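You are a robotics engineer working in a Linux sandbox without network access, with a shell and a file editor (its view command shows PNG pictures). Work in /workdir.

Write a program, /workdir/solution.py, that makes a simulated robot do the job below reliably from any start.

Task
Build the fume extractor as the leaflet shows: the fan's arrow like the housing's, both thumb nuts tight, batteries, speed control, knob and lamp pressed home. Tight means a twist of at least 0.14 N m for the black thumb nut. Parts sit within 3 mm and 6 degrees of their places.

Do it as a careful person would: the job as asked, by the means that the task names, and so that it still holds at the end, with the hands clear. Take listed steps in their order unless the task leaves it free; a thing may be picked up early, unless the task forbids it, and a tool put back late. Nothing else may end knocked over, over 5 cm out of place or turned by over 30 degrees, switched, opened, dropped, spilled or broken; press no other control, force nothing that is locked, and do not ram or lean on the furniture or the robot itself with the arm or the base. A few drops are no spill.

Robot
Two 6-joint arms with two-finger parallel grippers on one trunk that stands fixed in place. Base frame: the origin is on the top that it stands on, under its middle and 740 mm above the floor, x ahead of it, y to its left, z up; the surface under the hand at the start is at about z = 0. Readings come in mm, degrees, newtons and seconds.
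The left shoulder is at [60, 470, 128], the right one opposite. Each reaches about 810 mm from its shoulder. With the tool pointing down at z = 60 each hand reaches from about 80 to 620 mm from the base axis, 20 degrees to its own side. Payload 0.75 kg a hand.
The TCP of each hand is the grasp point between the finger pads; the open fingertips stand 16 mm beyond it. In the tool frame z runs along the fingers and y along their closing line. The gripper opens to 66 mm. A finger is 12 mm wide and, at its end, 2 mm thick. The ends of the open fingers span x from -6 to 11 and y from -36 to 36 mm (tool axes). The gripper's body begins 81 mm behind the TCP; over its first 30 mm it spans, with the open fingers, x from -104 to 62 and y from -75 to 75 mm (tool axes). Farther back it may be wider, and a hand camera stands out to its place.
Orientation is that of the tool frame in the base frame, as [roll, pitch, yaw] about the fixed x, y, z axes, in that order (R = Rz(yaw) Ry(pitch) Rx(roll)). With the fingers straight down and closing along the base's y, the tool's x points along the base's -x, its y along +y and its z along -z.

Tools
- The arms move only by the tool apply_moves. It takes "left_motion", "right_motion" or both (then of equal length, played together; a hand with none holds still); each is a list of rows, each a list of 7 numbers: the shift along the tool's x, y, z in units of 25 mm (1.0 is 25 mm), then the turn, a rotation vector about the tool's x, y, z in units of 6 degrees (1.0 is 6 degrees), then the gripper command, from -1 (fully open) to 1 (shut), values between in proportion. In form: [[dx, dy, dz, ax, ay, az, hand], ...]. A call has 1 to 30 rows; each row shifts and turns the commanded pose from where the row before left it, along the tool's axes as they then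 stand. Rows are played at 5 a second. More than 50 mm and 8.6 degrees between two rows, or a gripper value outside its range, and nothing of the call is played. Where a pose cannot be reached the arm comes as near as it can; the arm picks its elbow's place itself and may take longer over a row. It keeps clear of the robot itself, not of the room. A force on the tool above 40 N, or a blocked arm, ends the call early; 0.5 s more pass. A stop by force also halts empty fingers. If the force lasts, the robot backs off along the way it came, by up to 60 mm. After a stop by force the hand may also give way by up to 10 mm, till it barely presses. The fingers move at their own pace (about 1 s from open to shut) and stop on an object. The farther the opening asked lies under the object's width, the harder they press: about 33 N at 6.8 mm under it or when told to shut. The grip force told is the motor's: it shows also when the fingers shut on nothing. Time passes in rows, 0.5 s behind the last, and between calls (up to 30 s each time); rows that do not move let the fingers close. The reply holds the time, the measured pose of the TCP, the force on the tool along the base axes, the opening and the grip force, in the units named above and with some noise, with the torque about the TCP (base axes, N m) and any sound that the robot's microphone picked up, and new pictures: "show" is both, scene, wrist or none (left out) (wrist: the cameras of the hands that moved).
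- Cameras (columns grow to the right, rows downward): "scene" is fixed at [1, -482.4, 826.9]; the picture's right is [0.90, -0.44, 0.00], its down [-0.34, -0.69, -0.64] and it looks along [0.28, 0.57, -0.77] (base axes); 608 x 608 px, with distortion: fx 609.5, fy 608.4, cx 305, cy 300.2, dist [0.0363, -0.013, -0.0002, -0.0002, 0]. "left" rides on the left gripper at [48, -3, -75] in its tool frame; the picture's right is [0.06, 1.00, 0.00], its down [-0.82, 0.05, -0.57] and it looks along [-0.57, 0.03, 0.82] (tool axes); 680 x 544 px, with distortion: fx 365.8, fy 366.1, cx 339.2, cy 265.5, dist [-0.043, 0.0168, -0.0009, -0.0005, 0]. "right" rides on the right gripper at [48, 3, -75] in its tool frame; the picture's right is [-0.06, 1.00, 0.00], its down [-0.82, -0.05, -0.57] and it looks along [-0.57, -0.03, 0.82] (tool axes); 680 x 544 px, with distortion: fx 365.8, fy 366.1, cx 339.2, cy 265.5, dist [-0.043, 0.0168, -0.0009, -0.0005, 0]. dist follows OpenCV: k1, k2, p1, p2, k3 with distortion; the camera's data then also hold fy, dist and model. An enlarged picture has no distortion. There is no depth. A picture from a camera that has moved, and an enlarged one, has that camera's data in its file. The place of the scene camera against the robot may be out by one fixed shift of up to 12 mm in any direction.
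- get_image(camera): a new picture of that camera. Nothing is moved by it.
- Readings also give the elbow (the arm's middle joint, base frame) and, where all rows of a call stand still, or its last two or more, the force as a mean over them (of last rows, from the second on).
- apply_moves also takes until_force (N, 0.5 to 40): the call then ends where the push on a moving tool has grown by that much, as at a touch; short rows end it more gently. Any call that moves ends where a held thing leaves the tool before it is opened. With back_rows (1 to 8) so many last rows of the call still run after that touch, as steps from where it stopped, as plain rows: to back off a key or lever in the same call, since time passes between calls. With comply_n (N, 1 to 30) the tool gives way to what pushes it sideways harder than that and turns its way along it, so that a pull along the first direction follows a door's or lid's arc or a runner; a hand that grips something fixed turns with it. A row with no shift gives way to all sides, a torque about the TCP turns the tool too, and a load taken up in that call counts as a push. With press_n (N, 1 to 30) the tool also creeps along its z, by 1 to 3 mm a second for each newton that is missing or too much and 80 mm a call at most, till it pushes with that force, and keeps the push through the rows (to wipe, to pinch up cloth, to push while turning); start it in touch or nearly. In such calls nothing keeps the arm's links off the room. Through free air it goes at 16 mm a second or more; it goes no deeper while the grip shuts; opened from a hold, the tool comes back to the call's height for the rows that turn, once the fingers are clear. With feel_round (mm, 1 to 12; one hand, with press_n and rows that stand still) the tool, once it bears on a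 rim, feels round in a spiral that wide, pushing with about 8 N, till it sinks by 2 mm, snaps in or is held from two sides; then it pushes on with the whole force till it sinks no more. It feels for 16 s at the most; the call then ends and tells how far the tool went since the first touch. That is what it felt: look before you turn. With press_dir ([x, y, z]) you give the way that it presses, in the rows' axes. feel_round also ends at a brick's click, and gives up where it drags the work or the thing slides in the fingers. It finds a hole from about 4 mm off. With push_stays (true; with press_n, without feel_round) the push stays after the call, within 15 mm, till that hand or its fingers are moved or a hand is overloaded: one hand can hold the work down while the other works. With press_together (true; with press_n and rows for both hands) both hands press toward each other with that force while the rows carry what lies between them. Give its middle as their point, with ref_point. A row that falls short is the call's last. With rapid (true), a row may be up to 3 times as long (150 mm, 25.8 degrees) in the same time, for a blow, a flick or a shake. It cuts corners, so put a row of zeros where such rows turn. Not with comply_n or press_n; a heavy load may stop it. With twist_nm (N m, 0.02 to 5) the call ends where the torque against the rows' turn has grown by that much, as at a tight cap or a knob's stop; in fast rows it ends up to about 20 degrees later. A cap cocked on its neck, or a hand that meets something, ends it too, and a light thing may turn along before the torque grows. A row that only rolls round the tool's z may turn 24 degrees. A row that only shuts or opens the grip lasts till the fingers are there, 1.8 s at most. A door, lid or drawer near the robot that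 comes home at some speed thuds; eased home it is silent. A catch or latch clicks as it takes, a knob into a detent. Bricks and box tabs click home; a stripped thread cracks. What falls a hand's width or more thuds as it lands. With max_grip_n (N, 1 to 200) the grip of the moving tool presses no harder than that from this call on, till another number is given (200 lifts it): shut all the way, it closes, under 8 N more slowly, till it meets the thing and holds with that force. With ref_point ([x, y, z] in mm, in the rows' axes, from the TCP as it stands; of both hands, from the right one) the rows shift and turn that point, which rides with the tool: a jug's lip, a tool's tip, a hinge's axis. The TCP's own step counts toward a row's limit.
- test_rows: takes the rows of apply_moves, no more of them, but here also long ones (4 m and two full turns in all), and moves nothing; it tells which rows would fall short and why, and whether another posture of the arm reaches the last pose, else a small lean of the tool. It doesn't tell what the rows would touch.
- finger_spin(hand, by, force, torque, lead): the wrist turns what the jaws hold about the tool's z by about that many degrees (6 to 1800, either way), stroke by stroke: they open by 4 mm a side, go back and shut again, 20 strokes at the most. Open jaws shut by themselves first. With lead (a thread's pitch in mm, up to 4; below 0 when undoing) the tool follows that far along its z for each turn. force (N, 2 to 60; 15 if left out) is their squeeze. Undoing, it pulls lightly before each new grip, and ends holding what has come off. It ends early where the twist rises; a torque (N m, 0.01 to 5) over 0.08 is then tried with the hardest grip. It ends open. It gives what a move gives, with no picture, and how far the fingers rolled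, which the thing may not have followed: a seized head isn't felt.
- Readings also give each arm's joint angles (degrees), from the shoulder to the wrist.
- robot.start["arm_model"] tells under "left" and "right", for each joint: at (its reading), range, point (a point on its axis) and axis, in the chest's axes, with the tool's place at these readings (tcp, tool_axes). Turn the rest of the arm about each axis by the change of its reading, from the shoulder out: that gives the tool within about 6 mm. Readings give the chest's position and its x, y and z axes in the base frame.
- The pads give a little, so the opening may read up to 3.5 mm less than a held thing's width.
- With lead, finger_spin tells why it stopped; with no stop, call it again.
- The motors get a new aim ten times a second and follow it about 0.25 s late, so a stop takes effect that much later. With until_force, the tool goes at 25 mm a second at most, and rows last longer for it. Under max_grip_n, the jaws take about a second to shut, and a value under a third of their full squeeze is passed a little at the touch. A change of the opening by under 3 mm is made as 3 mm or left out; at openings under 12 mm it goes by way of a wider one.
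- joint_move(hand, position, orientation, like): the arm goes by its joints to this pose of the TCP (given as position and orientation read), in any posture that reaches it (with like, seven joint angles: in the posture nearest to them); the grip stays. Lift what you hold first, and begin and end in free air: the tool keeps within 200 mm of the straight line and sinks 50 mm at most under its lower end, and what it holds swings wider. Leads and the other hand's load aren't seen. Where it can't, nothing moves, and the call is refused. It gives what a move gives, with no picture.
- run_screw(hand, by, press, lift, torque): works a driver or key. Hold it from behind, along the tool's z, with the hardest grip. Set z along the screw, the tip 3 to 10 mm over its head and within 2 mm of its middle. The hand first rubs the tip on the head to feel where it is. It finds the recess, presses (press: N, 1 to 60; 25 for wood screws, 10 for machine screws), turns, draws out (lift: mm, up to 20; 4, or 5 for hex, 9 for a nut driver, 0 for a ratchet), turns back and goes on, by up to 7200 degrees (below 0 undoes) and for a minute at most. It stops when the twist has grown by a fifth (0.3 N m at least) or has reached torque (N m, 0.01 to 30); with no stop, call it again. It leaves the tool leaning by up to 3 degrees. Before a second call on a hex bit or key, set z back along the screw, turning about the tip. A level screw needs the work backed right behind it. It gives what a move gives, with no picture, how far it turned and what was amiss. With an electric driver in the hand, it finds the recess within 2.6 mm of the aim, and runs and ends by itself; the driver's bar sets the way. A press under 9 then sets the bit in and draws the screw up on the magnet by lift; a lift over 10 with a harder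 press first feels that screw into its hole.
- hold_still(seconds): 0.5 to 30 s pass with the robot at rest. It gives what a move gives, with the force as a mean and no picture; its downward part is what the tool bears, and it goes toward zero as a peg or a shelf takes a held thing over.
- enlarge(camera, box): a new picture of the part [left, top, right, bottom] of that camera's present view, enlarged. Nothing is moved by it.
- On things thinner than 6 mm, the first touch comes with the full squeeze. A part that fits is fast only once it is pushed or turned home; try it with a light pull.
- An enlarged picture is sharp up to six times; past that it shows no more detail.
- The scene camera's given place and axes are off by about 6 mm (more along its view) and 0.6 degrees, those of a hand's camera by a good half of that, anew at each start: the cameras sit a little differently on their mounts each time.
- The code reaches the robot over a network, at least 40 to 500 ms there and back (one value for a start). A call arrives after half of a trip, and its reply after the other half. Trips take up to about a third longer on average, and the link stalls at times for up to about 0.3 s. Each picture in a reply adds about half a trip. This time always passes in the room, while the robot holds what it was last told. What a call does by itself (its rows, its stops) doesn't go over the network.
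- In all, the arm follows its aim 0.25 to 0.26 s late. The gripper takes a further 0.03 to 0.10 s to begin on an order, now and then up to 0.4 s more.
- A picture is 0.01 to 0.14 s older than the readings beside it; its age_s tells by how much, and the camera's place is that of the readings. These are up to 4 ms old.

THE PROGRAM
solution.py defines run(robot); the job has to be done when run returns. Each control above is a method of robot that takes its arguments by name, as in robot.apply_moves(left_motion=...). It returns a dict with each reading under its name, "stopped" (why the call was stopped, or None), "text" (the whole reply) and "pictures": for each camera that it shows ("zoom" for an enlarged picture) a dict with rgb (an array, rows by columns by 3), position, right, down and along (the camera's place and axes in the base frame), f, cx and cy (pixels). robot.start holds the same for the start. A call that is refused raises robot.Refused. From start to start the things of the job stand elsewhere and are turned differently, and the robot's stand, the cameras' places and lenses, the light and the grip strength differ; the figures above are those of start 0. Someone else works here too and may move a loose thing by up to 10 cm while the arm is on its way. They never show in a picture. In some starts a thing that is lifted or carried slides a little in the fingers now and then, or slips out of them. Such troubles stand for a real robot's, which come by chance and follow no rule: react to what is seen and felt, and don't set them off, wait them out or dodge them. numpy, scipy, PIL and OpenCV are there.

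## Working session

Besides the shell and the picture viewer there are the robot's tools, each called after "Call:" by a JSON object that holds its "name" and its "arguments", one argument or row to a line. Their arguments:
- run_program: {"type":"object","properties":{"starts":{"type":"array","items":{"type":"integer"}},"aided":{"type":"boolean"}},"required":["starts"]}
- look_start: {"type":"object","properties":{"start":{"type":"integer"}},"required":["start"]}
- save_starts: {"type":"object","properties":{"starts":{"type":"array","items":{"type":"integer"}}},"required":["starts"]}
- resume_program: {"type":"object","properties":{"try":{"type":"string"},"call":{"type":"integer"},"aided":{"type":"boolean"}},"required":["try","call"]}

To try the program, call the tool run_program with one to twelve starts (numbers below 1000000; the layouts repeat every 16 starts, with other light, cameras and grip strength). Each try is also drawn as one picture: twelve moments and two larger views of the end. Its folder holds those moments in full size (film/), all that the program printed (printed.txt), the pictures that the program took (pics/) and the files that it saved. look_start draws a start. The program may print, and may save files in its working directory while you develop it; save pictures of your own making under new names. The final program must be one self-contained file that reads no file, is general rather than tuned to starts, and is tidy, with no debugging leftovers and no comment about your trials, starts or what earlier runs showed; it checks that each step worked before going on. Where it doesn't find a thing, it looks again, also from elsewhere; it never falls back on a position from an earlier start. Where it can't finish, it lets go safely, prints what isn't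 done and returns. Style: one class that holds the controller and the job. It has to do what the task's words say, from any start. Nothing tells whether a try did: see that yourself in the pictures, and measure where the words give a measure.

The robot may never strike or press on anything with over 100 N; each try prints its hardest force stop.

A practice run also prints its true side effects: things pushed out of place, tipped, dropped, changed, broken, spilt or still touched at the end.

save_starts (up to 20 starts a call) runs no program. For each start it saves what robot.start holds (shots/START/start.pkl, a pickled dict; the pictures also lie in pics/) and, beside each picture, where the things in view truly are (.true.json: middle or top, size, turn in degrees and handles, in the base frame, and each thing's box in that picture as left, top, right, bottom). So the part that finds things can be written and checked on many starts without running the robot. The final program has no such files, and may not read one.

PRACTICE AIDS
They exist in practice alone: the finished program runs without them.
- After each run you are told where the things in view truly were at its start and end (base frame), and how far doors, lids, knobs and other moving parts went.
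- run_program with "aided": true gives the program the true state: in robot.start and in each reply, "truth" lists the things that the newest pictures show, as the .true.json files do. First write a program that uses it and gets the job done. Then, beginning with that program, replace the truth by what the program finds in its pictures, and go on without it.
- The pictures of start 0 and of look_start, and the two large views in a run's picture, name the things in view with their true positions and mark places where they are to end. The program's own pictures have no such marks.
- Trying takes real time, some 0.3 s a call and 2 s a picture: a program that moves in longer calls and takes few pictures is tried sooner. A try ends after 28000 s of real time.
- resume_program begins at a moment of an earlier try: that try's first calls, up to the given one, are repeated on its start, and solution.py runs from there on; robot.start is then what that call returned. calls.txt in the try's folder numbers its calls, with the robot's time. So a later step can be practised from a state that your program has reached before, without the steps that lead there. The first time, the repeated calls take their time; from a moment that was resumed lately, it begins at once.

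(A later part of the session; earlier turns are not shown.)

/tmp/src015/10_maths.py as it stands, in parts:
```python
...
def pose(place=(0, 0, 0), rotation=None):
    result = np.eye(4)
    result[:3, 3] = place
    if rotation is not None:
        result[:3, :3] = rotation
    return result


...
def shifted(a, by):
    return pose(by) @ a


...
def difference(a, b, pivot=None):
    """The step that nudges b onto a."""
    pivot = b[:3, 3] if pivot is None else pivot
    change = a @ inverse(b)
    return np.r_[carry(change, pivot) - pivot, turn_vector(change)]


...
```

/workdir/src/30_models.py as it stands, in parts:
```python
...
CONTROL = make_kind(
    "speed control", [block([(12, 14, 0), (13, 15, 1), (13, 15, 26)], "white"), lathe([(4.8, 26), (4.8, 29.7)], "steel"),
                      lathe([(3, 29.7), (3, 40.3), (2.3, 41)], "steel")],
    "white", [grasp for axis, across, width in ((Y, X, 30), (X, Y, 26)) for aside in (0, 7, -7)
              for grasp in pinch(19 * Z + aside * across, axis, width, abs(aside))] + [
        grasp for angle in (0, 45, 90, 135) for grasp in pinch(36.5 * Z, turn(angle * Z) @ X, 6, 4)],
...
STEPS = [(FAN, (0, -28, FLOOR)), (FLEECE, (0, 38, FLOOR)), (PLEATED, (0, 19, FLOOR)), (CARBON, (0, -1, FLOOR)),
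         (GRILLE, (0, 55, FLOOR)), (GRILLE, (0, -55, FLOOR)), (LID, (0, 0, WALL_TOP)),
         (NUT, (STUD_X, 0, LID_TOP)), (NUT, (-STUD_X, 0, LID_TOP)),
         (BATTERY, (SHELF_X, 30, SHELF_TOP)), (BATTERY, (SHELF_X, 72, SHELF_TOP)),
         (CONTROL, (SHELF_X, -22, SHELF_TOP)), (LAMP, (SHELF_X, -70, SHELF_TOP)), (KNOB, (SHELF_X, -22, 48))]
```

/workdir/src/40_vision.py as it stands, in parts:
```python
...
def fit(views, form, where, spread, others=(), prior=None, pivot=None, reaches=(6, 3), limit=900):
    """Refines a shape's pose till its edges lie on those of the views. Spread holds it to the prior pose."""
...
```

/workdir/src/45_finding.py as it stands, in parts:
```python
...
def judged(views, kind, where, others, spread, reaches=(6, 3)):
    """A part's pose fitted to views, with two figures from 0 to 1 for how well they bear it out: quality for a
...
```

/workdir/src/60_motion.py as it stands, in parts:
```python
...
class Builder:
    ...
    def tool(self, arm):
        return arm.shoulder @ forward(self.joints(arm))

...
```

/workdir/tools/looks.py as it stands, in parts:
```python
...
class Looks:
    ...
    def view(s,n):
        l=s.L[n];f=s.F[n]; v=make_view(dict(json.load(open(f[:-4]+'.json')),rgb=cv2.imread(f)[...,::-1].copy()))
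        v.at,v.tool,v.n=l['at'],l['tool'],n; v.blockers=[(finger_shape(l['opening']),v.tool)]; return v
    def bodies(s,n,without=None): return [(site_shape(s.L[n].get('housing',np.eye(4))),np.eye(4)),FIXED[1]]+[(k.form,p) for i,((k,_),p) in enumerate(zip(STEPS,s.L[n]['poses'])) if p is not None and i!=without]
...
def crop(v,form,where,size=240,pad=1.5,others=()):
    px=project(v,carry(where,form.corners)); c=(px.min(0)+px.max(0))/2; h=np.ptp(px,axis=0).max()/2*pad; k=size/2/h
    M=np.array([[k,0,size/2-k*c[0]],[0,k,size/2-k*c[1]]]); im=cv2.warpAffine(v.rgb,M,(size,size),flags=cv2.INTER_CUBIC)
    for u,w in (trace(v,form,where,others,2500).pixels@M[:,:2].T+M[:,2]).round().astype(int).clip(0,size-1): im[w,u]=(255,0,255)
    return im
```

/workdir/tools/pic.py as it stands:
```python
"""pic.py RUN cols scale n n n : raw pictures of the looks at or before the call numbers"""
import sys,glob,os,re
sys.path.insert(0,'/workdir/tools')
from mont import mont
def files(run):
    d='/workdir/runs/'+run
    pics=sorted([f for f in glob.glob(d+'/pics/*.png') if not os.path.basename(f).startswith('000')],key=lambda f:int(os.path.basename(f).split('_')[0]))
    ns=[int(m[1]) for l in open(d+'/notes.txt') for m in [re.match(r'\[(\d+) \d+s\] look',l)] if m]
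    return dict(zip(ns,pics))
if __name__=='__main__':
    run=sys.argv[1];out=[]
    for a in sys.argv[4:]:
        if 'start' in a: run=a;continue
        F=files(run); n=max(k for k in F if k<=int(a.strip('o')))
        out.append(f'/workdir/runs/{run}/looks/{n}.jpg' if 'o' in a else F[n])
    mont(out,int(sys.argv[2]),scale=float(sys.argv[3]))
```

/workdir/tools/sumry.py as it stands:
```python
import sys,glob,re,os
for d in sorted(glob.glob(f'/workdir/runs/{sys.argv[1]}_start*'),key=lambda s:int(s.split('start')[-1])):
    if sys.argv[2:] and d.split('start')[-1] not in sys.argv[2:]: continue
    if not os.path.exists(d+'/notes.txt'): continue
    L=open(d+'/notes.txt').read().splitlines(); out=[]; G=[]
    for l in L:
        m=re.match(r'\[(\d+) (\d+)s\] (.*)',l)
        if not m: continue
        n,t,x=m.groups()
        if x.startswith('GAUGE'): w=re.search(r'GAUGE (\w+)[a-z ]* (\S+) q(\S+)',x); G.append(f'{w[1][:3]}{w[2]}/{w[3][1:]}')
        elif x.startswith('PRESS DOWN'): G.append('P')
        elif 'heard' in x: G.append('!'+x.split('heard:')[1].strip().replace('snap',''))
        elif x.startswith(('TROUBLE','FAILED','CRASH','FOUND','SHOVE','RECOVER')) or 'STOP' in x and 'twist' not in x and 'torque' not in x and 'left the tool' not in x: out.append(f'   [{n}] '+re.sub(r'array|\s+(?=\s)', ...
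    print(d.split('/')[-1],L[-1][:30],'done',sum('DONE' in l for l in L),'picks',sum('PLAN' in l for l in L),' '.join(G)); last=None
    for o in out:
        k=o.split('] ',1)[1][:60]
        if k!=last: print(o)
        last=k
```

Call:
{"name": "run_program", "arguments": {
  "starts": [1,2,4,6,9,10]
}}

```text
start 1: the program ran to its end; ended at 1903 s after 767 calls; force stops 0; side effects: none; picture: runs/017_start1/film.png
truly, at the start (base frame, mm): intake grille middle [278.0, 377.0, 59.0], turned -90.0 degrees; fleece filter middle [278.0, 332.0, 59.0], turned -90.0 degrees; pleated filter middle [278.0, 284.0, 59.0], turned -90.0 degrees; carbon filter middle [278.0, 232.0, 59.0], turned -90.0 degrees; extractor fan middle [153.0, 283.0, 40.0], turned -124.0 degrees; intake grille middle [393.0, 377.0, 59.0], turned -90.0 degrees; extractor lid middle [403.0, 257.0, 30.0], turned -90.0 degrees; black thumb nut middle [410.0, -237.0, 14.0], turned 123.0 degrees; slide-in battery middle [476.0, -58.0, 20.0], turned 153.0 degrees; black thumb nut middle [270.0, -142.0, 14.0], turned -26.0 degrees; slide-in battery middle [218.0, -302.0, 18.0], turned 95.0 degrees; speed control middle [207.0, -215.0, 21.0], turned -76.0 degrees; speed knob middle [415.0, -79.0, 16.0], turned -25.0 degrees; pilot lamp middle [402.0, -295.0, 16.0], turned -173.0 degrees; extractor housing middle [306.0, 22.0, 67.0], turned -90.0 degrees; extractor work board middle [338.0, 32.0, 13.0], turned -90.0 degrees
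truly, at the end (base frame, mm): fleece filter middle [333.0, 60.0, 61.0], turned -90.0 degrees; intake grille middle [333.0, 77.0, 61.0], turned -90.0 degrees; extractor lid middle [334.0, 22.0, 116.0], turned -90.0 degrees; black thumb nut middle [378.0, 23.0, 120.0], turned 125.0 degrees; slide-in battery middle [255.0, 95.0, 53.0], turned 90.0 degrees; black thumb nut middle [289.0, 23.0, 120.0], turned -25.0 degrees; slide-in battery middle [255.0, 53.0, 53.0], turned 90.0 degrees; speed control middle [255.0, 1.0, 39.0], turned 90.0 degrees; speed knob middle [255.0, 1.0, 56.0], turned 153.0 degrees; pilot lamp middle [255.0, -47.0, 46.0], turned 128.0 degrees; blue work t-shirt middle [351.0, -477.0, 44.0], its own corners (two of the hem, then the upper outer ends) [[343.0, -383.0, 3.0], [370.0, -488.0, 2.0], [222.0, -396.0, 12.0], [410.0, -408.0, 1.0]], the middle of its top edge [319.0, -587.0, 5.0], 12% lying open
speed control: the fingers missed the speed control
speed control: the fingers missed the speed control
speed control: the fingers missed the speed control
The fume extractor is built.

start 2: the program ran to its end; ended at 1724 s after 833 calls; force stops 0; side effects: none; picture: runs/017_start2/film.png
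truly, at the start (base frame, mm): intake grille middle [278.0, 377.0, 59.0], turned -90.0 degrees; fleece filter middle [278.0, 332.0, 59.0], turned -90.0 degrees; pleated filter middle [278.0, 284.0, 59.0], turned -90.0 degrees; carbon filter middle [278.0, 232.0, 59.0], turned -90.0 degrees; extractor fan middle [165.0, 135.0, 40.0], turned 156.0 degrees; intake grille middle [393.0, 377.0, 59.0], turned -90.0 degrees; extractor lid middle [403.0, 257.0, 30.0], turned -90.0 degrees; black thumb nut middle [421.0, -295.0, 14.0], turned -18.0 degrees; slide-in battery middle [439.0, 62.0, 18.0], turned 129.0 degrees; black thumb nut middle [269.0, -186.0, 14.0], turned -105.0 degrees; slide-in battery middle [367.0, -247.0, 18.0], turned -154.0 degrees; speed control middle [431.0, -231.0, 21.0], turned -88.0 degrees; speed knob middle [490.0, -116.0, 10.0], turned 99.0 degrees; pilot lamp middle [208.0, -118.0, 16.0], turned -163.0 degrees; extractor housing middle [306.0, 22.0, 67.0], turned -90.0 degrees; extractor work board middle [338.0, 32.0, 13.0], turned -90.0 degrees
truly, at the end (base frame, mm): extractor lid middle [333.0, 22.0, 116.0], turned -90.0 degrees; black thumb nut middle [377.0, 23.0, 120.0], turned 15.0 degrees; slide-in battery middle [255.0, 53.0, 53.0], turned -90.0 degrees; black thumb nut middle [288.0, 23.0, 120.0], turned -153.0 degrees; slide-in battery middle [255.0, 95.0, 53.0], turned 90.0 degrees; speed control middle [255.0, 1.0, 39.0], turned 90.0 degrees; speed knob middle [255.0, 1.0, 56.0], turned -164.0 degrees; pilot lamp middle [254.0, -47.0, 46.0], turned -154.0 degrees; blue work t-shirt middle [351.0, -477.0, 44.0], its own corners (two of the hem, then the upper outer ends) [[343.0, -383.0, 3.0], [370.0, -488.0, 2.0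], [222.0, -396.0, 12.0], [410.0, -408.0, 1.0]], the middle of its top edge [319.0, -587.0, 5.0], 12% lying open
battery: a straight move is out of reach
The fume extractor is built.

start 4: the program ran to its end; ended at 1976 s after 881 calls; force stops 0; side effects: none; picture: runs/017_start4/film.png
truly, at the start (base frame, mm): intake grille middle [278.0, 377.0, 59.0], turned -90.0 degrees; fleece filter middle [278.0, 332.0, 59.0], turned -90.0 degrees; pleated filter middle [278.0, 284.0, 59.0], turned -90.0 degrees; carbon filter middle [278.0, 232.0, 59.0], turned -90.0 degrees; extractor fan middle [125.0, 178.0, 13.0], turned -5.0 degrees; intake grille middle [393.0, 377.0, 59.0], turned -90.0 degrees; extractor lid middle [403.0, 257.0, 30.0], turned -90.0 degrees; black thumb nut middle [209.0, -157.0, 14.0], turned 21.0 degrees; slide-in battery middle [451.0, 87.0, 18.0], turned 5.0 degrees; black thumb nut middle [378.0, -305.0, 14.0], turned 83.0 degrees; slide-in battery middle [157.0, -113.0, 10.0], turned 93.0 degrees; speed control middle [129.0, -42.0, 13.0], turned 102.0 degrees; speed knob middle [452.0, -33.0, 16.0], turned 31.0 degrees; pilot lamp middle [320.0, -337.0, 16.0], turned 30.0 degrees; extractor housing middle [306.0, 22.0, 67.0], turned -90.0 degrees; extractor work board middle [338.0, 32.0, 13.0], turned -90.0 degrees
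truly, at the end (base frame, mm): intake grille middle [333.0, 78.0, 61.0], turned -90.0 degrees; extractor lid middle [334.0, 22.0, 116.0], turned -90.0 degrees; black thumb nut middle [289.0, 23.0, 120.0], turned -7.0 degrees; slide-in battery middle [256.0, 95.0, 53.0], turned 90.0 degrees; black thumb nut middle [378.0, 23.0, 120.0], turned 138.0 degrees; slide-in battery middle [255.0, 53.0, 53.0], turned -90.0 degrees; speed control middle [255.0, 1.0, 39.0], turned -90.0 degrees; pilot lamp middle [255.0, -47.0, 46.0], turned 175.0 degrees; blue work t-shirt middle [351.0, -477.0, 44.0], its own corners (two of the hem, then the upper outer ends) [[343.0, -383.0, 3.0], [370.0, -488.0, 2.0], [222.0, -396.0, 12.0], [410.0, -408.0, 1.0]], the middle of its top edge [319.0, -587.0, 5.0], 12% lying open
speed control: the speed control is not in its seat
speed control: the speed control is not in its seat
knob: the knob is not where it was
The fume extractor is built.

start 6: the program ran to its end; ended at 1951 s after 861 calls; force stops 0; side effects: none; picture: runs/017_start6/film.png
truly, at the start (base frame, mm): intake grille middle [278.0, 377.0, 59.0], turned -90.0 degrees; fleece filter middle [278.0, 332.0, 59.0], turned -90.0 degrees; pleated filter middle [278.0, 284.0, 59.0], turned -90.0 degrees; carbon filter middle [278.0, 232.0, 59.0], turned -90.0 degrees; extractor fan middle [169.0, 198.0, 40.0], turned 2.0 degrees; intake grille middle [393.0, 377.0, 59.0], turned -90.0 degrees; extractor lid middle [403.0, 257.0, 30.0], turned -90.0 degrees; black thumb nut middle [292.0, -188.0, 14.0], turned 115.0 degrees; slide-in battery middle [428.0, 121.0, 18.0], turned -12.0 degrees; black thumb nut middle [362.0, -282.0, 14.0],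 turned 46.0 degrees; slide-in battery middle [145.0, -76.0, 10.0], turned -100.0 degrees; speed control middle [180.0, -222.0, 17.0], turned -44.0 degrees; speed knob middle [460.0, -174.0, 16.0], turned -98.0 degrees; pilot lamp middle [155.0, -136.0, 8.0], turned 150.0 degrees; extractor housing middle [306.0, 22.0, 67.0], turned -90.0 degrees; extractor work board middle [338.0, 32.0, 13.0], turned -90.0 degrees
truly, at the end (base frame, mm): intake grille middle [332.0, 77.0, 61.0], turned -90.0 degrees; extractor lid middle [332.0, 22.0, 116.0], turned -90.0 degrees; black thumb nut middle [377.0, 22.0, 120.0], turned 138.0 degrees; slide-in battery middle [254.0, 94.0, 54.0], turned 90.0 degrees; black thumb nut middle [288.0, 22.0, 120.0], turned 29.0 degrees; slide-in battery middle [254.0, 53.0, 53.0], turned -90.0 degrees; speed control middle [254.0, 0.0, 39.0], turned 90.0 degrees; speed knob middle [254.0, 0.0, 56.0], turned 38.0 degrees; pilot lamp middle [254.0, -48.0, 46.0], turned -153.0 degrees; blue work t-shirt middle [351.0, -477.0, 44.0], its own corners (two of the hem, then the upper outer ends) [[342.0, -383.0, 3.0], [370.0, -488.0, 2.0], [221.0, -396.0, 12.0], [410.0, -408.0, 1.0]], the middle of its top edge [318.0, -587.0, 5.0], 12% lying open
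thumb nut: the thumb nut is not tight
speed control: the fingers missed the speed control
The fume extractor is built.

start 9: the program ran to its end; ended at 1688 s after 810 calls; force stops 0; side effects: none; picture: runs/017_start9/film.png
truly, at the start (base frame, mm): intake grille middle [278.0, 377.0, 59.0], turned -90.0 degrees; fleece filter middle [278.0, 332.0, 59.0], turned -90.0 degrees; pleated filter middle [278.0, 284.0, 59.0], turned -90.0 degrees; carbon filter middle [278.0, 232.0, 59.0], turned -90.0 degrees; extractor fan middle [149.0, 282.0, 40.0], turned 89.0 degrees; intake grille middle [393.0, 377.0, 59.0], turned -90.0 degrees; extractor lid middle [442.0, 259.0, 30.0], turned 84.0 degrees; black thumb nut middle [311.0, -233.0, 14.0], turned -114.0 degrees; slide-in battery middle [417.0, 76.0, 18.0], turned 97.0 degrees; black thumb nut middle [275.0, -299.0, 14.0], turned -61.0 degrees; slide-in battery middle [237.0, -98.0, 18.0], turned 179.0 degrees; speed control middle [349.0, -338.0, 21.0], turned 116.0 degrees; speed knob middle [459.0, -65.0, 16.0], turned 166.0 degrees; pilot lamp middle [410.0, -290.0, 16.0], turned -85.0 degrees; extractor housing middle [306.0, 22.0, 67.0], turned -90.0 degrees; extractor work board middle [338.0, 32.0, 13.0], turned -90.0 degrees
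truly, at the end (base frame, mm): intake grille middle [333.0, 76.0, 61.0], turned -90.0 degrees; extractor lid middle [334.0, 21.0, 116.0], turned 90.0 degrees; black thumb nut middle [378.0, 22.0, 120.0], turned 174.0 degrees; slide-in battery middle [255.0, 93.0, 53.0], turned 90.0 degrees; black thumb nut middle [289.0, 21.0, 120.0], turned -80.0 degrees; slide-in battery middle [255.0, 51.0, 53.0], turned -90.0 degrees; speed control middle [256.0, -1.0, 39.0], turned 91.0 degrees; speed knob middle [256.0, -1.0, 56.0], turned 140.0 degrees; pilot lamp middle [256.0, -49.0, 46.0], turned -47.0 degrees; blue work t-shirt middle [351.0, -477.0, 44.0], its own corners (two of the hem, then the upper outer ends) [[342.0, -383.0, 3.0], [370.0, -488.0, 2.0], [221.0, -396.0, 12.0], [410.0, -408.0, 1.0]], the middle of its top edge [318.0, -587.0, 5.0], 12% lying open
battery: the battery is not where it was
The fume extractor is built.

start 10: the program ran to its end; ended at 1824 s after 914 calls; force stops 0; side effects: none; picture: runs/017_start10/film.png
truly, at the start (base frame, mm): intake grille middle [278.0, 377.0, 59.0], turned -90.0 degrees; fleece filter middle [278.0, 332.0, 59.0], turned -90.0 degrees; pleated filter middle [278.0, 284.0, 59.0], turned -90.0 degrees; carbon filter middle [278.0, 232.0, 59.0], turned -90.0 degrees; extractor fan middle [205.0, 338.0, 48.0], turned 173.0 degrees; intake grille middle [393.0, 377.0, 59.0], turned -90.0 degrees; extractor lid middle [416.0, 294.0, 30.0], turned -177.0 degrees; black thumb nut middle [205.0, -142.0, 14.0], turned 25.0 degrees; slide-in battery middle [484.0, -84.0, 17.0], turned 0.0 degrees; black thumb nut middle [323.0, -350.0, 14.0], turned 6.0 degrees; slide-in battery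 middle [159.0, -161.0, 10.0], turned 6.0 degrees; speed control middle [66.0, -194.0, 13.0], turned 27.0 degrees; speed knob middle [410.0, 138.0, 16.0], turned 130.0 degrees; pilot lamp middle [206.0, -288.0, 16.0], turned -80.0 degrees; blue work t-shirt middle [351.0, -477.0, 44.0], its own corners (two of the hem, then the upper outer ends) [[342.0, -383.0, 3.0], [370.0, -488.0, 2.0], [221.0, -396.0, 12.0], [410.0, -408.0, 1.0]], the middle of its top edge [318.0, -587.0, 5.0], 12% lying open; extractor housing middle [306.0, 22.0, 67.0], turned -90.0 degrees
truly, at the end (base frame, mm): intake grille middle [334.0, -33.0, 61.0], turned -89.0 degrees; extractor fan middle [334.0, -5.0, 54.0], turned -89.0 degrees; extractor lid middle [332.0, 22.0, 116.0], turned 90.0 degrees; black thumb nut middle [377.0, 23.0, 120.0], turned 34.0 degrees; slide-in battery middle [254.0, 51.0, 53.0], turned -89.0 degrees; black thumb nut middle [288.0, 21.0, 120.0], turned 76.0 degrees; slide-in battery middle [254.0, 93.0, 53.0], turned 91.0 degrees; speed control middle [255.0, -1.0, 39.0], turned 91.0 degrees; speed knob middle [255.0, -1.0, 56.0], turned 28.0 degrees; pilot lamp middle [256.0, -49.0, 46.0], turned 147.0 degrees; blue work t-shirt middle [351.0, -477.0, 44.0], its own corners (two of the hem, then the upper outer ends) [[342.0, -383.0, 3.0], [370.0, -488.0, 2.0], [221.0, -396.0, 12.0], [410.0, -408.0, 1.0]], the middle of its top edge [318.0, -587.0, 5.0], 12% lying open
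thumb nut: the thumb nut does not go into its seat
The fume extractor is built.
```

```bash
cd /workdir
mkdir -p keep && cp -r src keep/src017 && python3 tools/sumry.py 017 | cut -c1-420
```

```text
017_start1 [767 1903s] cpu 180 MB 524 done 14 picks 21 fan-0.6/.35 fle-0.5/.86 ple-1.0/.85 car-0.5/.87 gri-1.0/.89 gri-0.9/.85 lid0.5/.78 thu4.7/.87 thu-0.3/.82 thu4.4/.81 thu-0.1/.89 ! bat-1.2/.74 ! bat-1.4/.88 spe1.0/.91 P ! spe0.7/.87 lam1.8/.60 P ! lam0.6/.68 kno1.0/.75 P ! kno0.4/.83
   [574] TROUBLE in pick Lost('the fingers missed the speed control') ['pick']
   [577] RECOVER speed control (([-127.3, -235.9, 21.3]), ([-0.97, -0.24, -0. ]))
   [586] FOUND speed control (([-126.6, -236.6, 21.4]), ([-0.97, -0.24, 0. ]))
   [594] TROUBLE in pick Lost('the fingers missed the speed control') ['pick']
   [597] RECOVER speed control (([-127.3, -236.1, 21.4]), ([-0.97, -0.24, -0. ]))
   [606] FOUND speed control (([-126.5, -236.3, 21. ]), ([-0.97, -0.24, 0. ]))
   [612] TROUBLE in pick Lost('the fingers missed the speed control') ['pick']
   [615] RECOVER speed control (([-127.3, -235.6, 21.3]), ([-0.97, -0.23, -0. ]))
   [623] FOUND speed control (([-126.4, -236.9, 21. ]), ([-0.97, -0.23, 0. ]))
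017_start2 [833 1724s] cpu 184 MB 547 done 14 picks 20 fan-0.4/.45 fle0.0/.82 ple-0.7/.76 car0.1/.86 gri-0.6/.66 gri-1.2/.77 lid0.3/.74 thu4.9/.84 thu-0.1/.76 thu4.5/.81 thu-0.4/.80 ! bat-1.4/.66 bat2.7/.76 P ! bat0.9/.68 spe1.4/.77 P ! spe0.5/.80 lam1.4/.68 P ! lam0.8/.67 kno1.0/.86 P ! kno0.6/.83
   [41] TROUBLE in pick Trouble('a straight move is out of reach') ['pick', 'glide']
017_start4 [881 1976s] cpu 215 MB 589 done 14 picks 20 fan-0.7/.46 fle-0.5/.83 ple-1.1/.78 car0.2/.87 gri-1.1/.89 gri-0.8/.79 lid0.6/.74 thu4.9/.82 thu-0.4/.83 thu5.7/.87 thu-0.1/.76 bat3.7/.70 P ! bat-1.1/.87 bat4.9/.78 P ! bat-1.1/.77 spe2.4/.82 P ! spe0.4/.81 lam1.7/.54 P ! lam0.6/.69 kno2.3/.93 P ! kno1.7/.84
   [663] TROUBLE in gauge Lost('the speed control is not in its seat') ['gauge']
   [663] RECOVER speed control (([-79. , -21.5, 40.5]), ([-0., 0., 1.]))
   [688] FOUND speed control (([-79.9, -20.3, 38.1]), ([0.01, 0. , 1. ]))
   [698] TROUBLE in gauge Lost('the speed control is not in its seat') ['gauge']
   [698] RECOVER speed control (([-79.9, -20.3, 38.1]), ([0.01, 0. , 1. ]))
   [705] FOUND speed control (([-81.5, -20.8, 40.9]), ([-0.35, -0.04, 0.94]))
   [823] TROUBLE in pick Lost('the knob is not where it was') ['pick', 'sight_part']
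   [826] RECOVER knob (([118.8, -55.1, 16. ]), ([-0., -0., 1.]))
   [834] FOUND knob (([ 112.4, -150.2, 16. ]), ([-0., -0., 1.]))
017_start6 [861 1951s] cpu 163 MB 535 done 14 picks 18 fan2.9/.38 P fan0.6/.69 fle-0.9/.90 ple-1.5/.87 car0.2/.87 gri-1.3/.90 gri-1.4/.82 lid0.1/.78 thu4.9/.85 thu-0.1/.61 thu5.2/.83 thu0.6/.81 thu0.1/.82 ! bat-1.3/.77 ! bat0.1/.67 spe1.9/.84 P ! spe1.4/.88 lam1.9/.64 P ! lam0.7/.74 kno1.7/.76 P ! kno1.0/.82
   [515] TROUBLE in advance Trouble('the thumb nut is not tight') ['advance', 'tighten']
   [733] TROUBLE in pick Lost('the fingers missed the speed control') ['pick']
   [736] RECOVER speed control (([ -64.6, -155.6, 20.5]), ([-0.86, 0.51, -0.01]))
   [744] FOUND speed control (([ -66.1, -156.9, 21. ]), ([-0.86, 0.5 , -0. ]))
017_start9 [810 1688s] cpu 190 MB 579 done 14 picks 18 fan0.0/.55 fle-0.7/.84 ple-1.5/.85 car0.4/.89 gri-0.8/.82 gri-1.0/.84 lid0.4/.76 thu5.5/.82 thu-0.5/.70 thu5.2/.85 thu-0.1/.69 ! bat-1.5/.84 ! bat-0.6/.82 spe1.5/.87 P ! spe0.2/.89 lam-1.8/.72 P ! lam0.2/.68 kno1.4/.89 P ! kno0.6/.83
   [543] TROUBLE in pick Lost('the battery is not where it was') ['pick', 'sight_part']
   [546] RECOVER battery (([ -96.1, -120.1, 18. ]), ([1. , 0.01, 0. ]))
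   [554] FOUND battery (([ -81.6, -172. , 18. ]), ([ 1. , -0.01, 0. ]))
017_start10 [914 1824s] cpu 185 MB 541 done 14 picks 18 fan-0.4/.43 fle-0.7/.82 ple-1.6/.76 car0.3/.85 gri-1.0/.86 gri-0.5/.80 lid0.5/.77 thu4.2/.82 thu-0.0/.85 thu5.3/.82 thu-0.0/.79 bat3.2/.76 P ! bat1.7/.76 ! bat-1.2/.85 spe1.9/.82 P ! spe1.7/.86 lam1.9/.69 P ! lam0.6/.72 kno2.0/.75 P ! kno1.1/.87
   [506] TROUBLE in advance Trouble('the thumb nut does not go into its seat') ['advance', 'carry_out', 'insert', 'enter']
```

View /workdir/runs/017_start4/film.png

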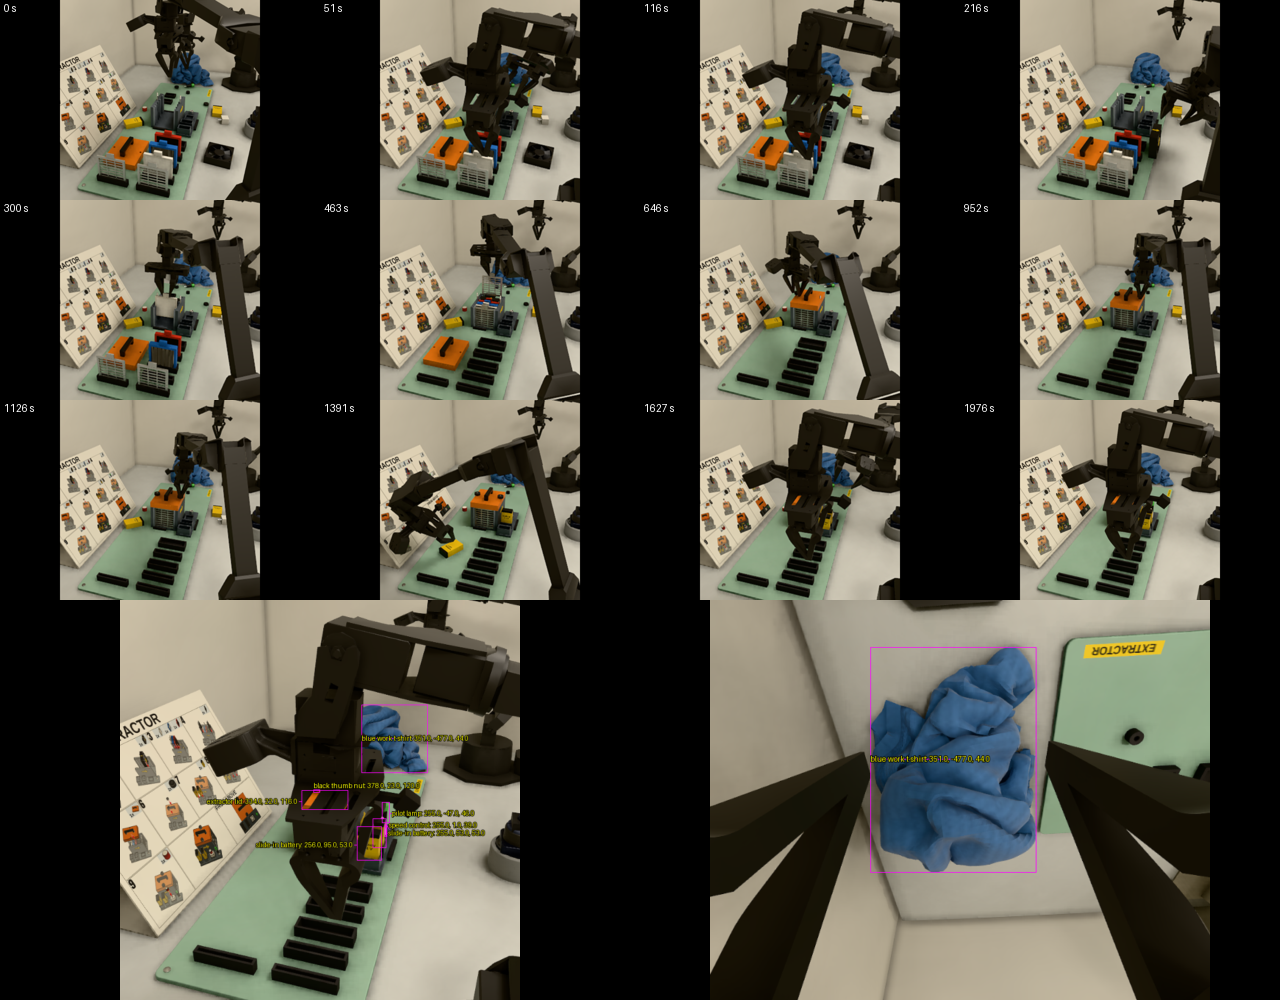

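```bash
cd /workdir && seg(){ awk -v a=$2 -v b=$3 '{n=substr($1,2)+0} n>=a&&n<=b' runs/$1/notes.txt | grep -v "CHECKPOINT\|TEXT stopped" | sed 's/  */ /g;s/array//g' | cut -c1-${4:-150}; }; declare -f seg > tools/seg.sh; seg 017_start1 566 574; grep PLAN runs/017_start1/notes.txt | grep speed; echo; seg 017_start6 726 733;  grep PLAN runs/017_start6/notes.txt | grep speed; grep -h -A12 "PLAN speed" runs/017_start{2,4,9,10}/notes.txt | grep -E "PLAN|opening 0" | cut -c1-120
```

```text
[568 1469s] look r 0.79 [-0.24 -0.17 0.5 -0. 0.28 -0.1 ] H [-0.03 0.67 -0.19]
[568 1469s] part speed control [-127.18 -236.04 21.4 ] axis [-0.97 -0.24 0. ]
[570 1473s] look r 0.76 [-0.54 0.39 0.36 0.02 0.18 -0.06] H [-0.05 0.6 -0.23]
[570 1473s] part speed control [-127.26 -235.91 21.34] axis [-0.97 -0.24 -0. ]
[570 1473s] settle from [-0.51 0.57 0.44 0.2 0.15 0.13] to [-0.51 0.57 0.44 0.2 0.15 0.13]
[573 1478s] settle from [ 1.22 -1.74 -1.72 -0.39 0.17 -0.1 ] to [ 0.09 0.51 -0.04 -0.26 -0.08 0.02]
[574 1480s] opening 0 8.0 moved [ 0.11 -0.81 -0.23 -0.15 -0.03 0.05]
[574 1480s] TROUBLE in pick Lost('the fingers missed the speed control') ['pick']
[574 1480s] BACK OFF
[565 1457s] PLAN speed control right w 6 tilt 56 -> 34 seat cost 37
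[586 1510s] PLAN speed control right w 6 tilt 56 -> 34 seat cost 41
[606 1559s] PLAN speed control right w 6 tilt 60 -> 30 seat cost 47
[623 1600s] PLAN speed control right w 30 tilt 49 -> 41 seat cost 47

[727 1671s] look r 0.80 [ 0.25 0.35 -0.27 -0.01 -0.06 0.01] H [-0.73 -0.01 -0.02]
[727 1671s] part speed control [ -64.57 -155.59 20.46] axis [-0.86 0.51 -0.01]
[729 1673s] settle from [-1.24 0.44 -0.94 0.2 0.41 -0.04] to [ 0.14 -0.5 1. 0.04 -0.12 0.08]
[732 1678s] settle from [-0.63 -1.03 -1.61 -0.06 -0.05 -0.25] to [-0.46 -0.43 0.08 0.01 -0.03 -0.02]
[733 1679s] opening 0 8.1 moved [ 0.29 -1.13 -1.4 -0.36 0.04 -0.09]
[733 1679s] TROUBLE in pick Lost('the fingers missed the speed control') ['pick']
[733 1679s] BACK OFF
[705 1622s] PLAN speed control right w 30 tilt 12 -> 12 [ -47.25 -165.25   21.  ] cost 94
[722 1660s] PLAN speed control right w 6 tilt 52 -> 37 seat cost 33
[744 1703s] PLAN speed control right w 30 tilt 53 -> 37 seat cost 30
[626 1364s] PLAN speed control right w 30 tilt 0 -> 0 [ -22.25 -160.25   21.  ] cost 81
[638 1384s]   opening 0 28.8 moved [-1.12 -0.69 -0.3  -0.22  0.19 -0.2 ]
[647 1398s] PLAN speed control right w 6 tilt 56 -> 34 seat cost 34
[656 1412s]   opening 0 4.5 moved [ 0.1   0.11  0.49  0.05 -0.03 -0.02]
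[616 1452s] PLAN speed control right w 30 tilt 45 -> 45 [-205. -195.    0.] cost 80
[625 1474s]   opening 0 28.8 moved [-0.62 -0.79 -0.62 -0.22  0.19  0.11]
[635 1492s] PLAN speed control right w 6 tilt 4 -> 4 seat cost 16
[641 1503s]   opening 0 4.4 moved [-0.15 -1.31 -0.84 -0.5   0.06  0.01]
[705 1654s] PLAN speed control right w 6 tilt 3 -> 18 seat cost 21
[713 1676s]   opening 0 4.4 moved [-0.21 -0.22 -0.63 -0.11 -0.09 -0.02]
[649 1396s] PLAN speed control right w 30 tilt 42 -> 48 [-205.  145.   -0.] cost 80
[658 1416s]   opening 0 28.9 moved [-0.58 -0.59 -0.78 -0.12  0.39 -0.07]
[669 1436s] PLAN speed control left w 6 tilt 4 -> 4 seat cost 16
[677 1454s]   opening 0 4.7 moved [-0.78 -0.35 -0.16 -0.17  0.26 -0.48]
[752 1543s] PLAN speed control right w 30 tilt 53 -> 37 seat cost 58
[765 1565s]   opening 0 28.8 moved [-0.02 -0.4   0.21  0.    0.    0.  ]
```

```bash
cd /workdir && . tools/seg.sh; seg 017_start4 641 730 | grep -v "] look\|settle" | cut -c1-140; cat > /tmp/c.py <<'E'
exec(open('/workdir/tools/looks.py').read())
L=Looks('017_start4'); ims=[]
for n in [n for n in L.L if 652<n<=712 and 'gauge' in L.L[n]['stack'] or n in(655,656,657,658)][:12]:
    v=L.view(n); H=L.L[n]['housing']; seat=H@pose(STEPS[11][1]); i=11
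    O=L.bodies(n,i)
    R=[judged([v],CONTROL,shifted(seat,Z*h),O,[.5,.5,3,1,1,1]) for h in (0,4,8)]
    print(n,[(round(float(r.belief),2),round(float(r.score),2),round(r.information[2,2]),difference(r.pose,seat)[2].round(1).item()) for r in R])
    ims.append(crop(v,CONTROL.form,max(R,key=lambda r:r.belief).pose,others=O,pad=1.6,size=300))
ims+=[0*ims[0]]*(12-len(ims))
cv2.imwrite('/workdir/pics/m.png',np.vstack([np.hstack(ims[:6]),np.hstack(ims[6:])])[...,::-1])
E
python3 /tmp/c.py
```

```text
[641 1503s] opening 0 4.4 moved [-0.15 -1.31 -0.84 -0.5 0.06 0.01]
[645 1512s] load 0.75 change [ -1.37 0.96 6.11 -0.74 -17.55 -0.23] total [ -1.37 0.96 6.11 -0.74 -17.55 -0.23] w 4.4
[647 1515s] load 0.78 change [-0.49 0.1 -0.18 -0.02 1.67 -0.19] total [ -1.67 1.06 5.96 -0.79 -15.88 -0.41] w 4.4
[651 1520s] push 2.0 miss [ 0.38 -1.24 -1.72 -0.19 -0.13 0.09] F [-0.8 -3.4 5.1]
[652 1522s] push 4.0 miss [-0.03 -0.6 1.61 -0.05 -0.01 -0.55] F [-3. -3.3 11.8]
[656 1528s] opening 22 21.6 moved [-1.41 0.65 -0.25 0.05 0.4 -0.1 ]
[663 1543s] TROUBLE in gauge Lost('the speed control is not in its seat') ['gauge']
[663 1543s] BACK OFF
[663 1543s] RECOVER speed control (([-79. , -21.5, 40.5]), ([-0., 0., 1.]))
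[673 1572s] EXAMINE speed control False (([202.3, 285.3, 20.5]), ([-0., -0., 1.]))
[679 1587s] EXAMINE speed control False (([-80.2, -17.2, 28.5]), ([-0., -0., 1.]))
[683 1596s] EXAMINE speed control False (([-80.4, -19.2, 28.5]), ([-0., -0., 1.]))
[688 1610s] at hint speed control
[688 1610s] FOUND speed control (([-79.9, -20.3, 38.1]), ([0.01, 0. , 1. ]))
[698 1632s] TROUBLE in gauge Lost('the speed control is not in its seat') ['gauge']
[698 1632s] BACK OFF
[698 1632s] RECOVER speed control (([-79.9, -20.3, 38.1]), ([0.01, 0. , 1. ]))
[705 1654s] EXAMINE speed control True (([-81.5, -20.8, 40.9]), ([-0.35, -0.04, 0.94]))
[705 1654s] FOUND speed control (([-81.5, -20.8, 40.9]), ([-0.35, -0.04, 0.94]))
[705 1654s] PLAN speed control right w 6 tilt 3 -> 18 seat cost 21
[709 1669s] part speed control [-80.63 -21.13 42.6 ] axis [-0.48 -0.01 0.88]
[711 1672s] part speed control [-80.48 -21.13 43. ] axis [-0.49 0. 0.87]
[713 1676s] opening 0 4.4 moved [-0.21 -0.22 -0.63 -0.11 -0.09 -0.02]
[717 1687s] load 0.95 change [-0.11 0.16 -0.54 0.09 0.58 0.2 ] total [-0.11 0.16 -0.54 0.09 0.58 0.2 ] w 4.4
[719 1690s] load 0.95 change [-0.03 -0.01 0.06 -0. 0.03 0.06] total [-0.14 0.15 -0.47 0.09 0.61 0.26] w 4.4
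[721 1694s] push 2.0 miss [-0.26 0.68 5.71 0.35 -0.34 -0.07] F [-3.1 -3.9 11.1]
[723 1696s] load 0.95 change [ 0.02 -0.01 -0.08 0.03 0.49 -0.18] total [-0.12 0.14 -0.55 0.12 1.1 0.08] w 4.4
[730 1704s] push 2.0 miss [-0.19 0.81 5.97 0.24 -0.25 0.04] F [-3.4 -5.6 11.9]
658 [(0.14, 0.14, 0, 0.1), (0.18, 0.18, 0, 6.7), (0.29, 0.29, 3, 11.2)]
660 [(0.17, 0.18, 7, 2.0), (0.19, 0.2, 7, 2.9), (0.19, 0.2, 8, 9.4)]
663 [(0.49, 0.49, 25, 0.1), (0.36, 0.36, 7, 4.5), (0.41, 0.41, 21, 11.7)]
690 [(0.5, 0.5, 11, -3.2), (0.37, 0.37, 4, 2.5), (0.51, 0.51, 12, 9.8)]
692 [(0.23, 0.23, 3, 1.0), (0.24, 0.24, 5, 5.8), (0.28, 0.28, 8, 8.5)]
694 [(0.32, 0.32, 20, -0.8), (0.2, 0.2, 8, 4.7), (0.26, 0.26, 15, 9.2)]
696 [(0.44, 0.44, 6, 1.1), (0.44, 0.44, 6, 1.7), (0.3, 0.3, 2, 5.3)]
698 [(0.14, 0.14, 9, 0.8), (0.18, 0.18, 14, 3.8), (0.2, 0.21, 16, 9.0)]
```

View /workdir/pics/m.png

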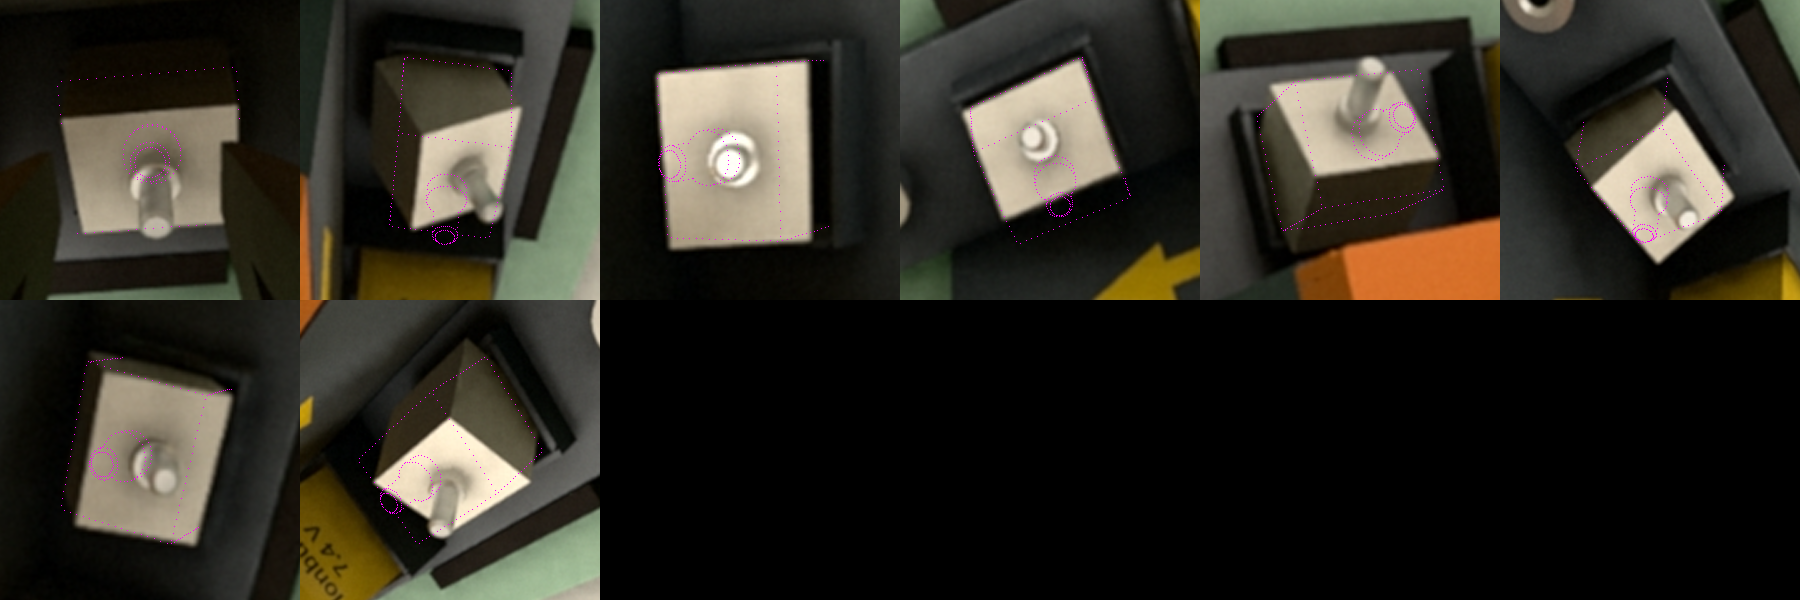

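```bash
cd /workdir && cat > /tmp/c.py <<'E'
exec(open('/workdir/tools/looks.py').read())
L=Looks('017_start4'); ims=[]
first=L.L[645]['held'][1]; second=L.L[647]['held'][1]
for n in (645,647):
    v=L.view(n); O=L.bodies(n,11)
    for h in (first,second):
        r=fit([v],CONTROL.form,v.tool@h,[.01]*6,O,reaches=(3,),limit=400)
        print(n,round(r.score,2),round(r.count))
        ims.append(crop(v,CONTROL.form,v.tool@h,others=O,pad=1.6,size=420))
cv2.imwrite('/workdir/pics/m.png',np.hstack(ims)[...,::-1])
E
python3 /tmp/c.py; grep -h " load " runs/017*/notes.txt | sed 's/[][]/ /g' | awk '{c=sqrt($6^2+$7^2+$8^2); r=sqrt($9^2+$10^2+$11^2); if(c>2.5||r>4||$4<0.55) print}' | sed 's/  */ /g' | cut -c1-70; grep -h " load " runs/017*/notes.txt | wc -l
```

```text
645 0.19 45
645 0.75 44
647 0.2 66
647 0.72 44
 166 392s load 0.75 change 0.55 0.05 6.89 -0.01 -0. -0.01 total 0.55 0
 262 525s load 0.58 change 0.33 -0. -2.84 0.25 -1.88 -0.16 total 0.33 
 682 1398s load 0.67 change -0.78 0.15 -2.41 0.9 0.13 -0.5 total -0.78
 738 1516s load 0.85 change -2.05 -0. -1.76 -0.23 0.01 0.02 total -2.0
 59 156s load 0.80 change 0.32 0.39 3.28 0.55 1.01 0.04 total 0.32 0.3
 408 834s load 0.66 change -1.34 -0.47 -1.86 -0.04 4.29 0.04 total -1.
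 645 1512s load 0.75 change -1.37 0.96 6.11 -0.74 -17.55 -0.23 total -
 50 158s load 0.66 change -0.65 0.35 4.55 0.14 0.83 0.38 total -0.65 0
 184 382s load 0.75 change -2.76 -0.23 6.55 -1.1 2.54 -0.28 total -4.0
 238 464s load 0.68 change 0.39 0.25 2.97 0.09 -0.43 0.21 total 0.39 0
 768 1621s load 0.89 change -1.2 0.06 -2.92 0.11 -0.61 -0.02 total -1.
278
```

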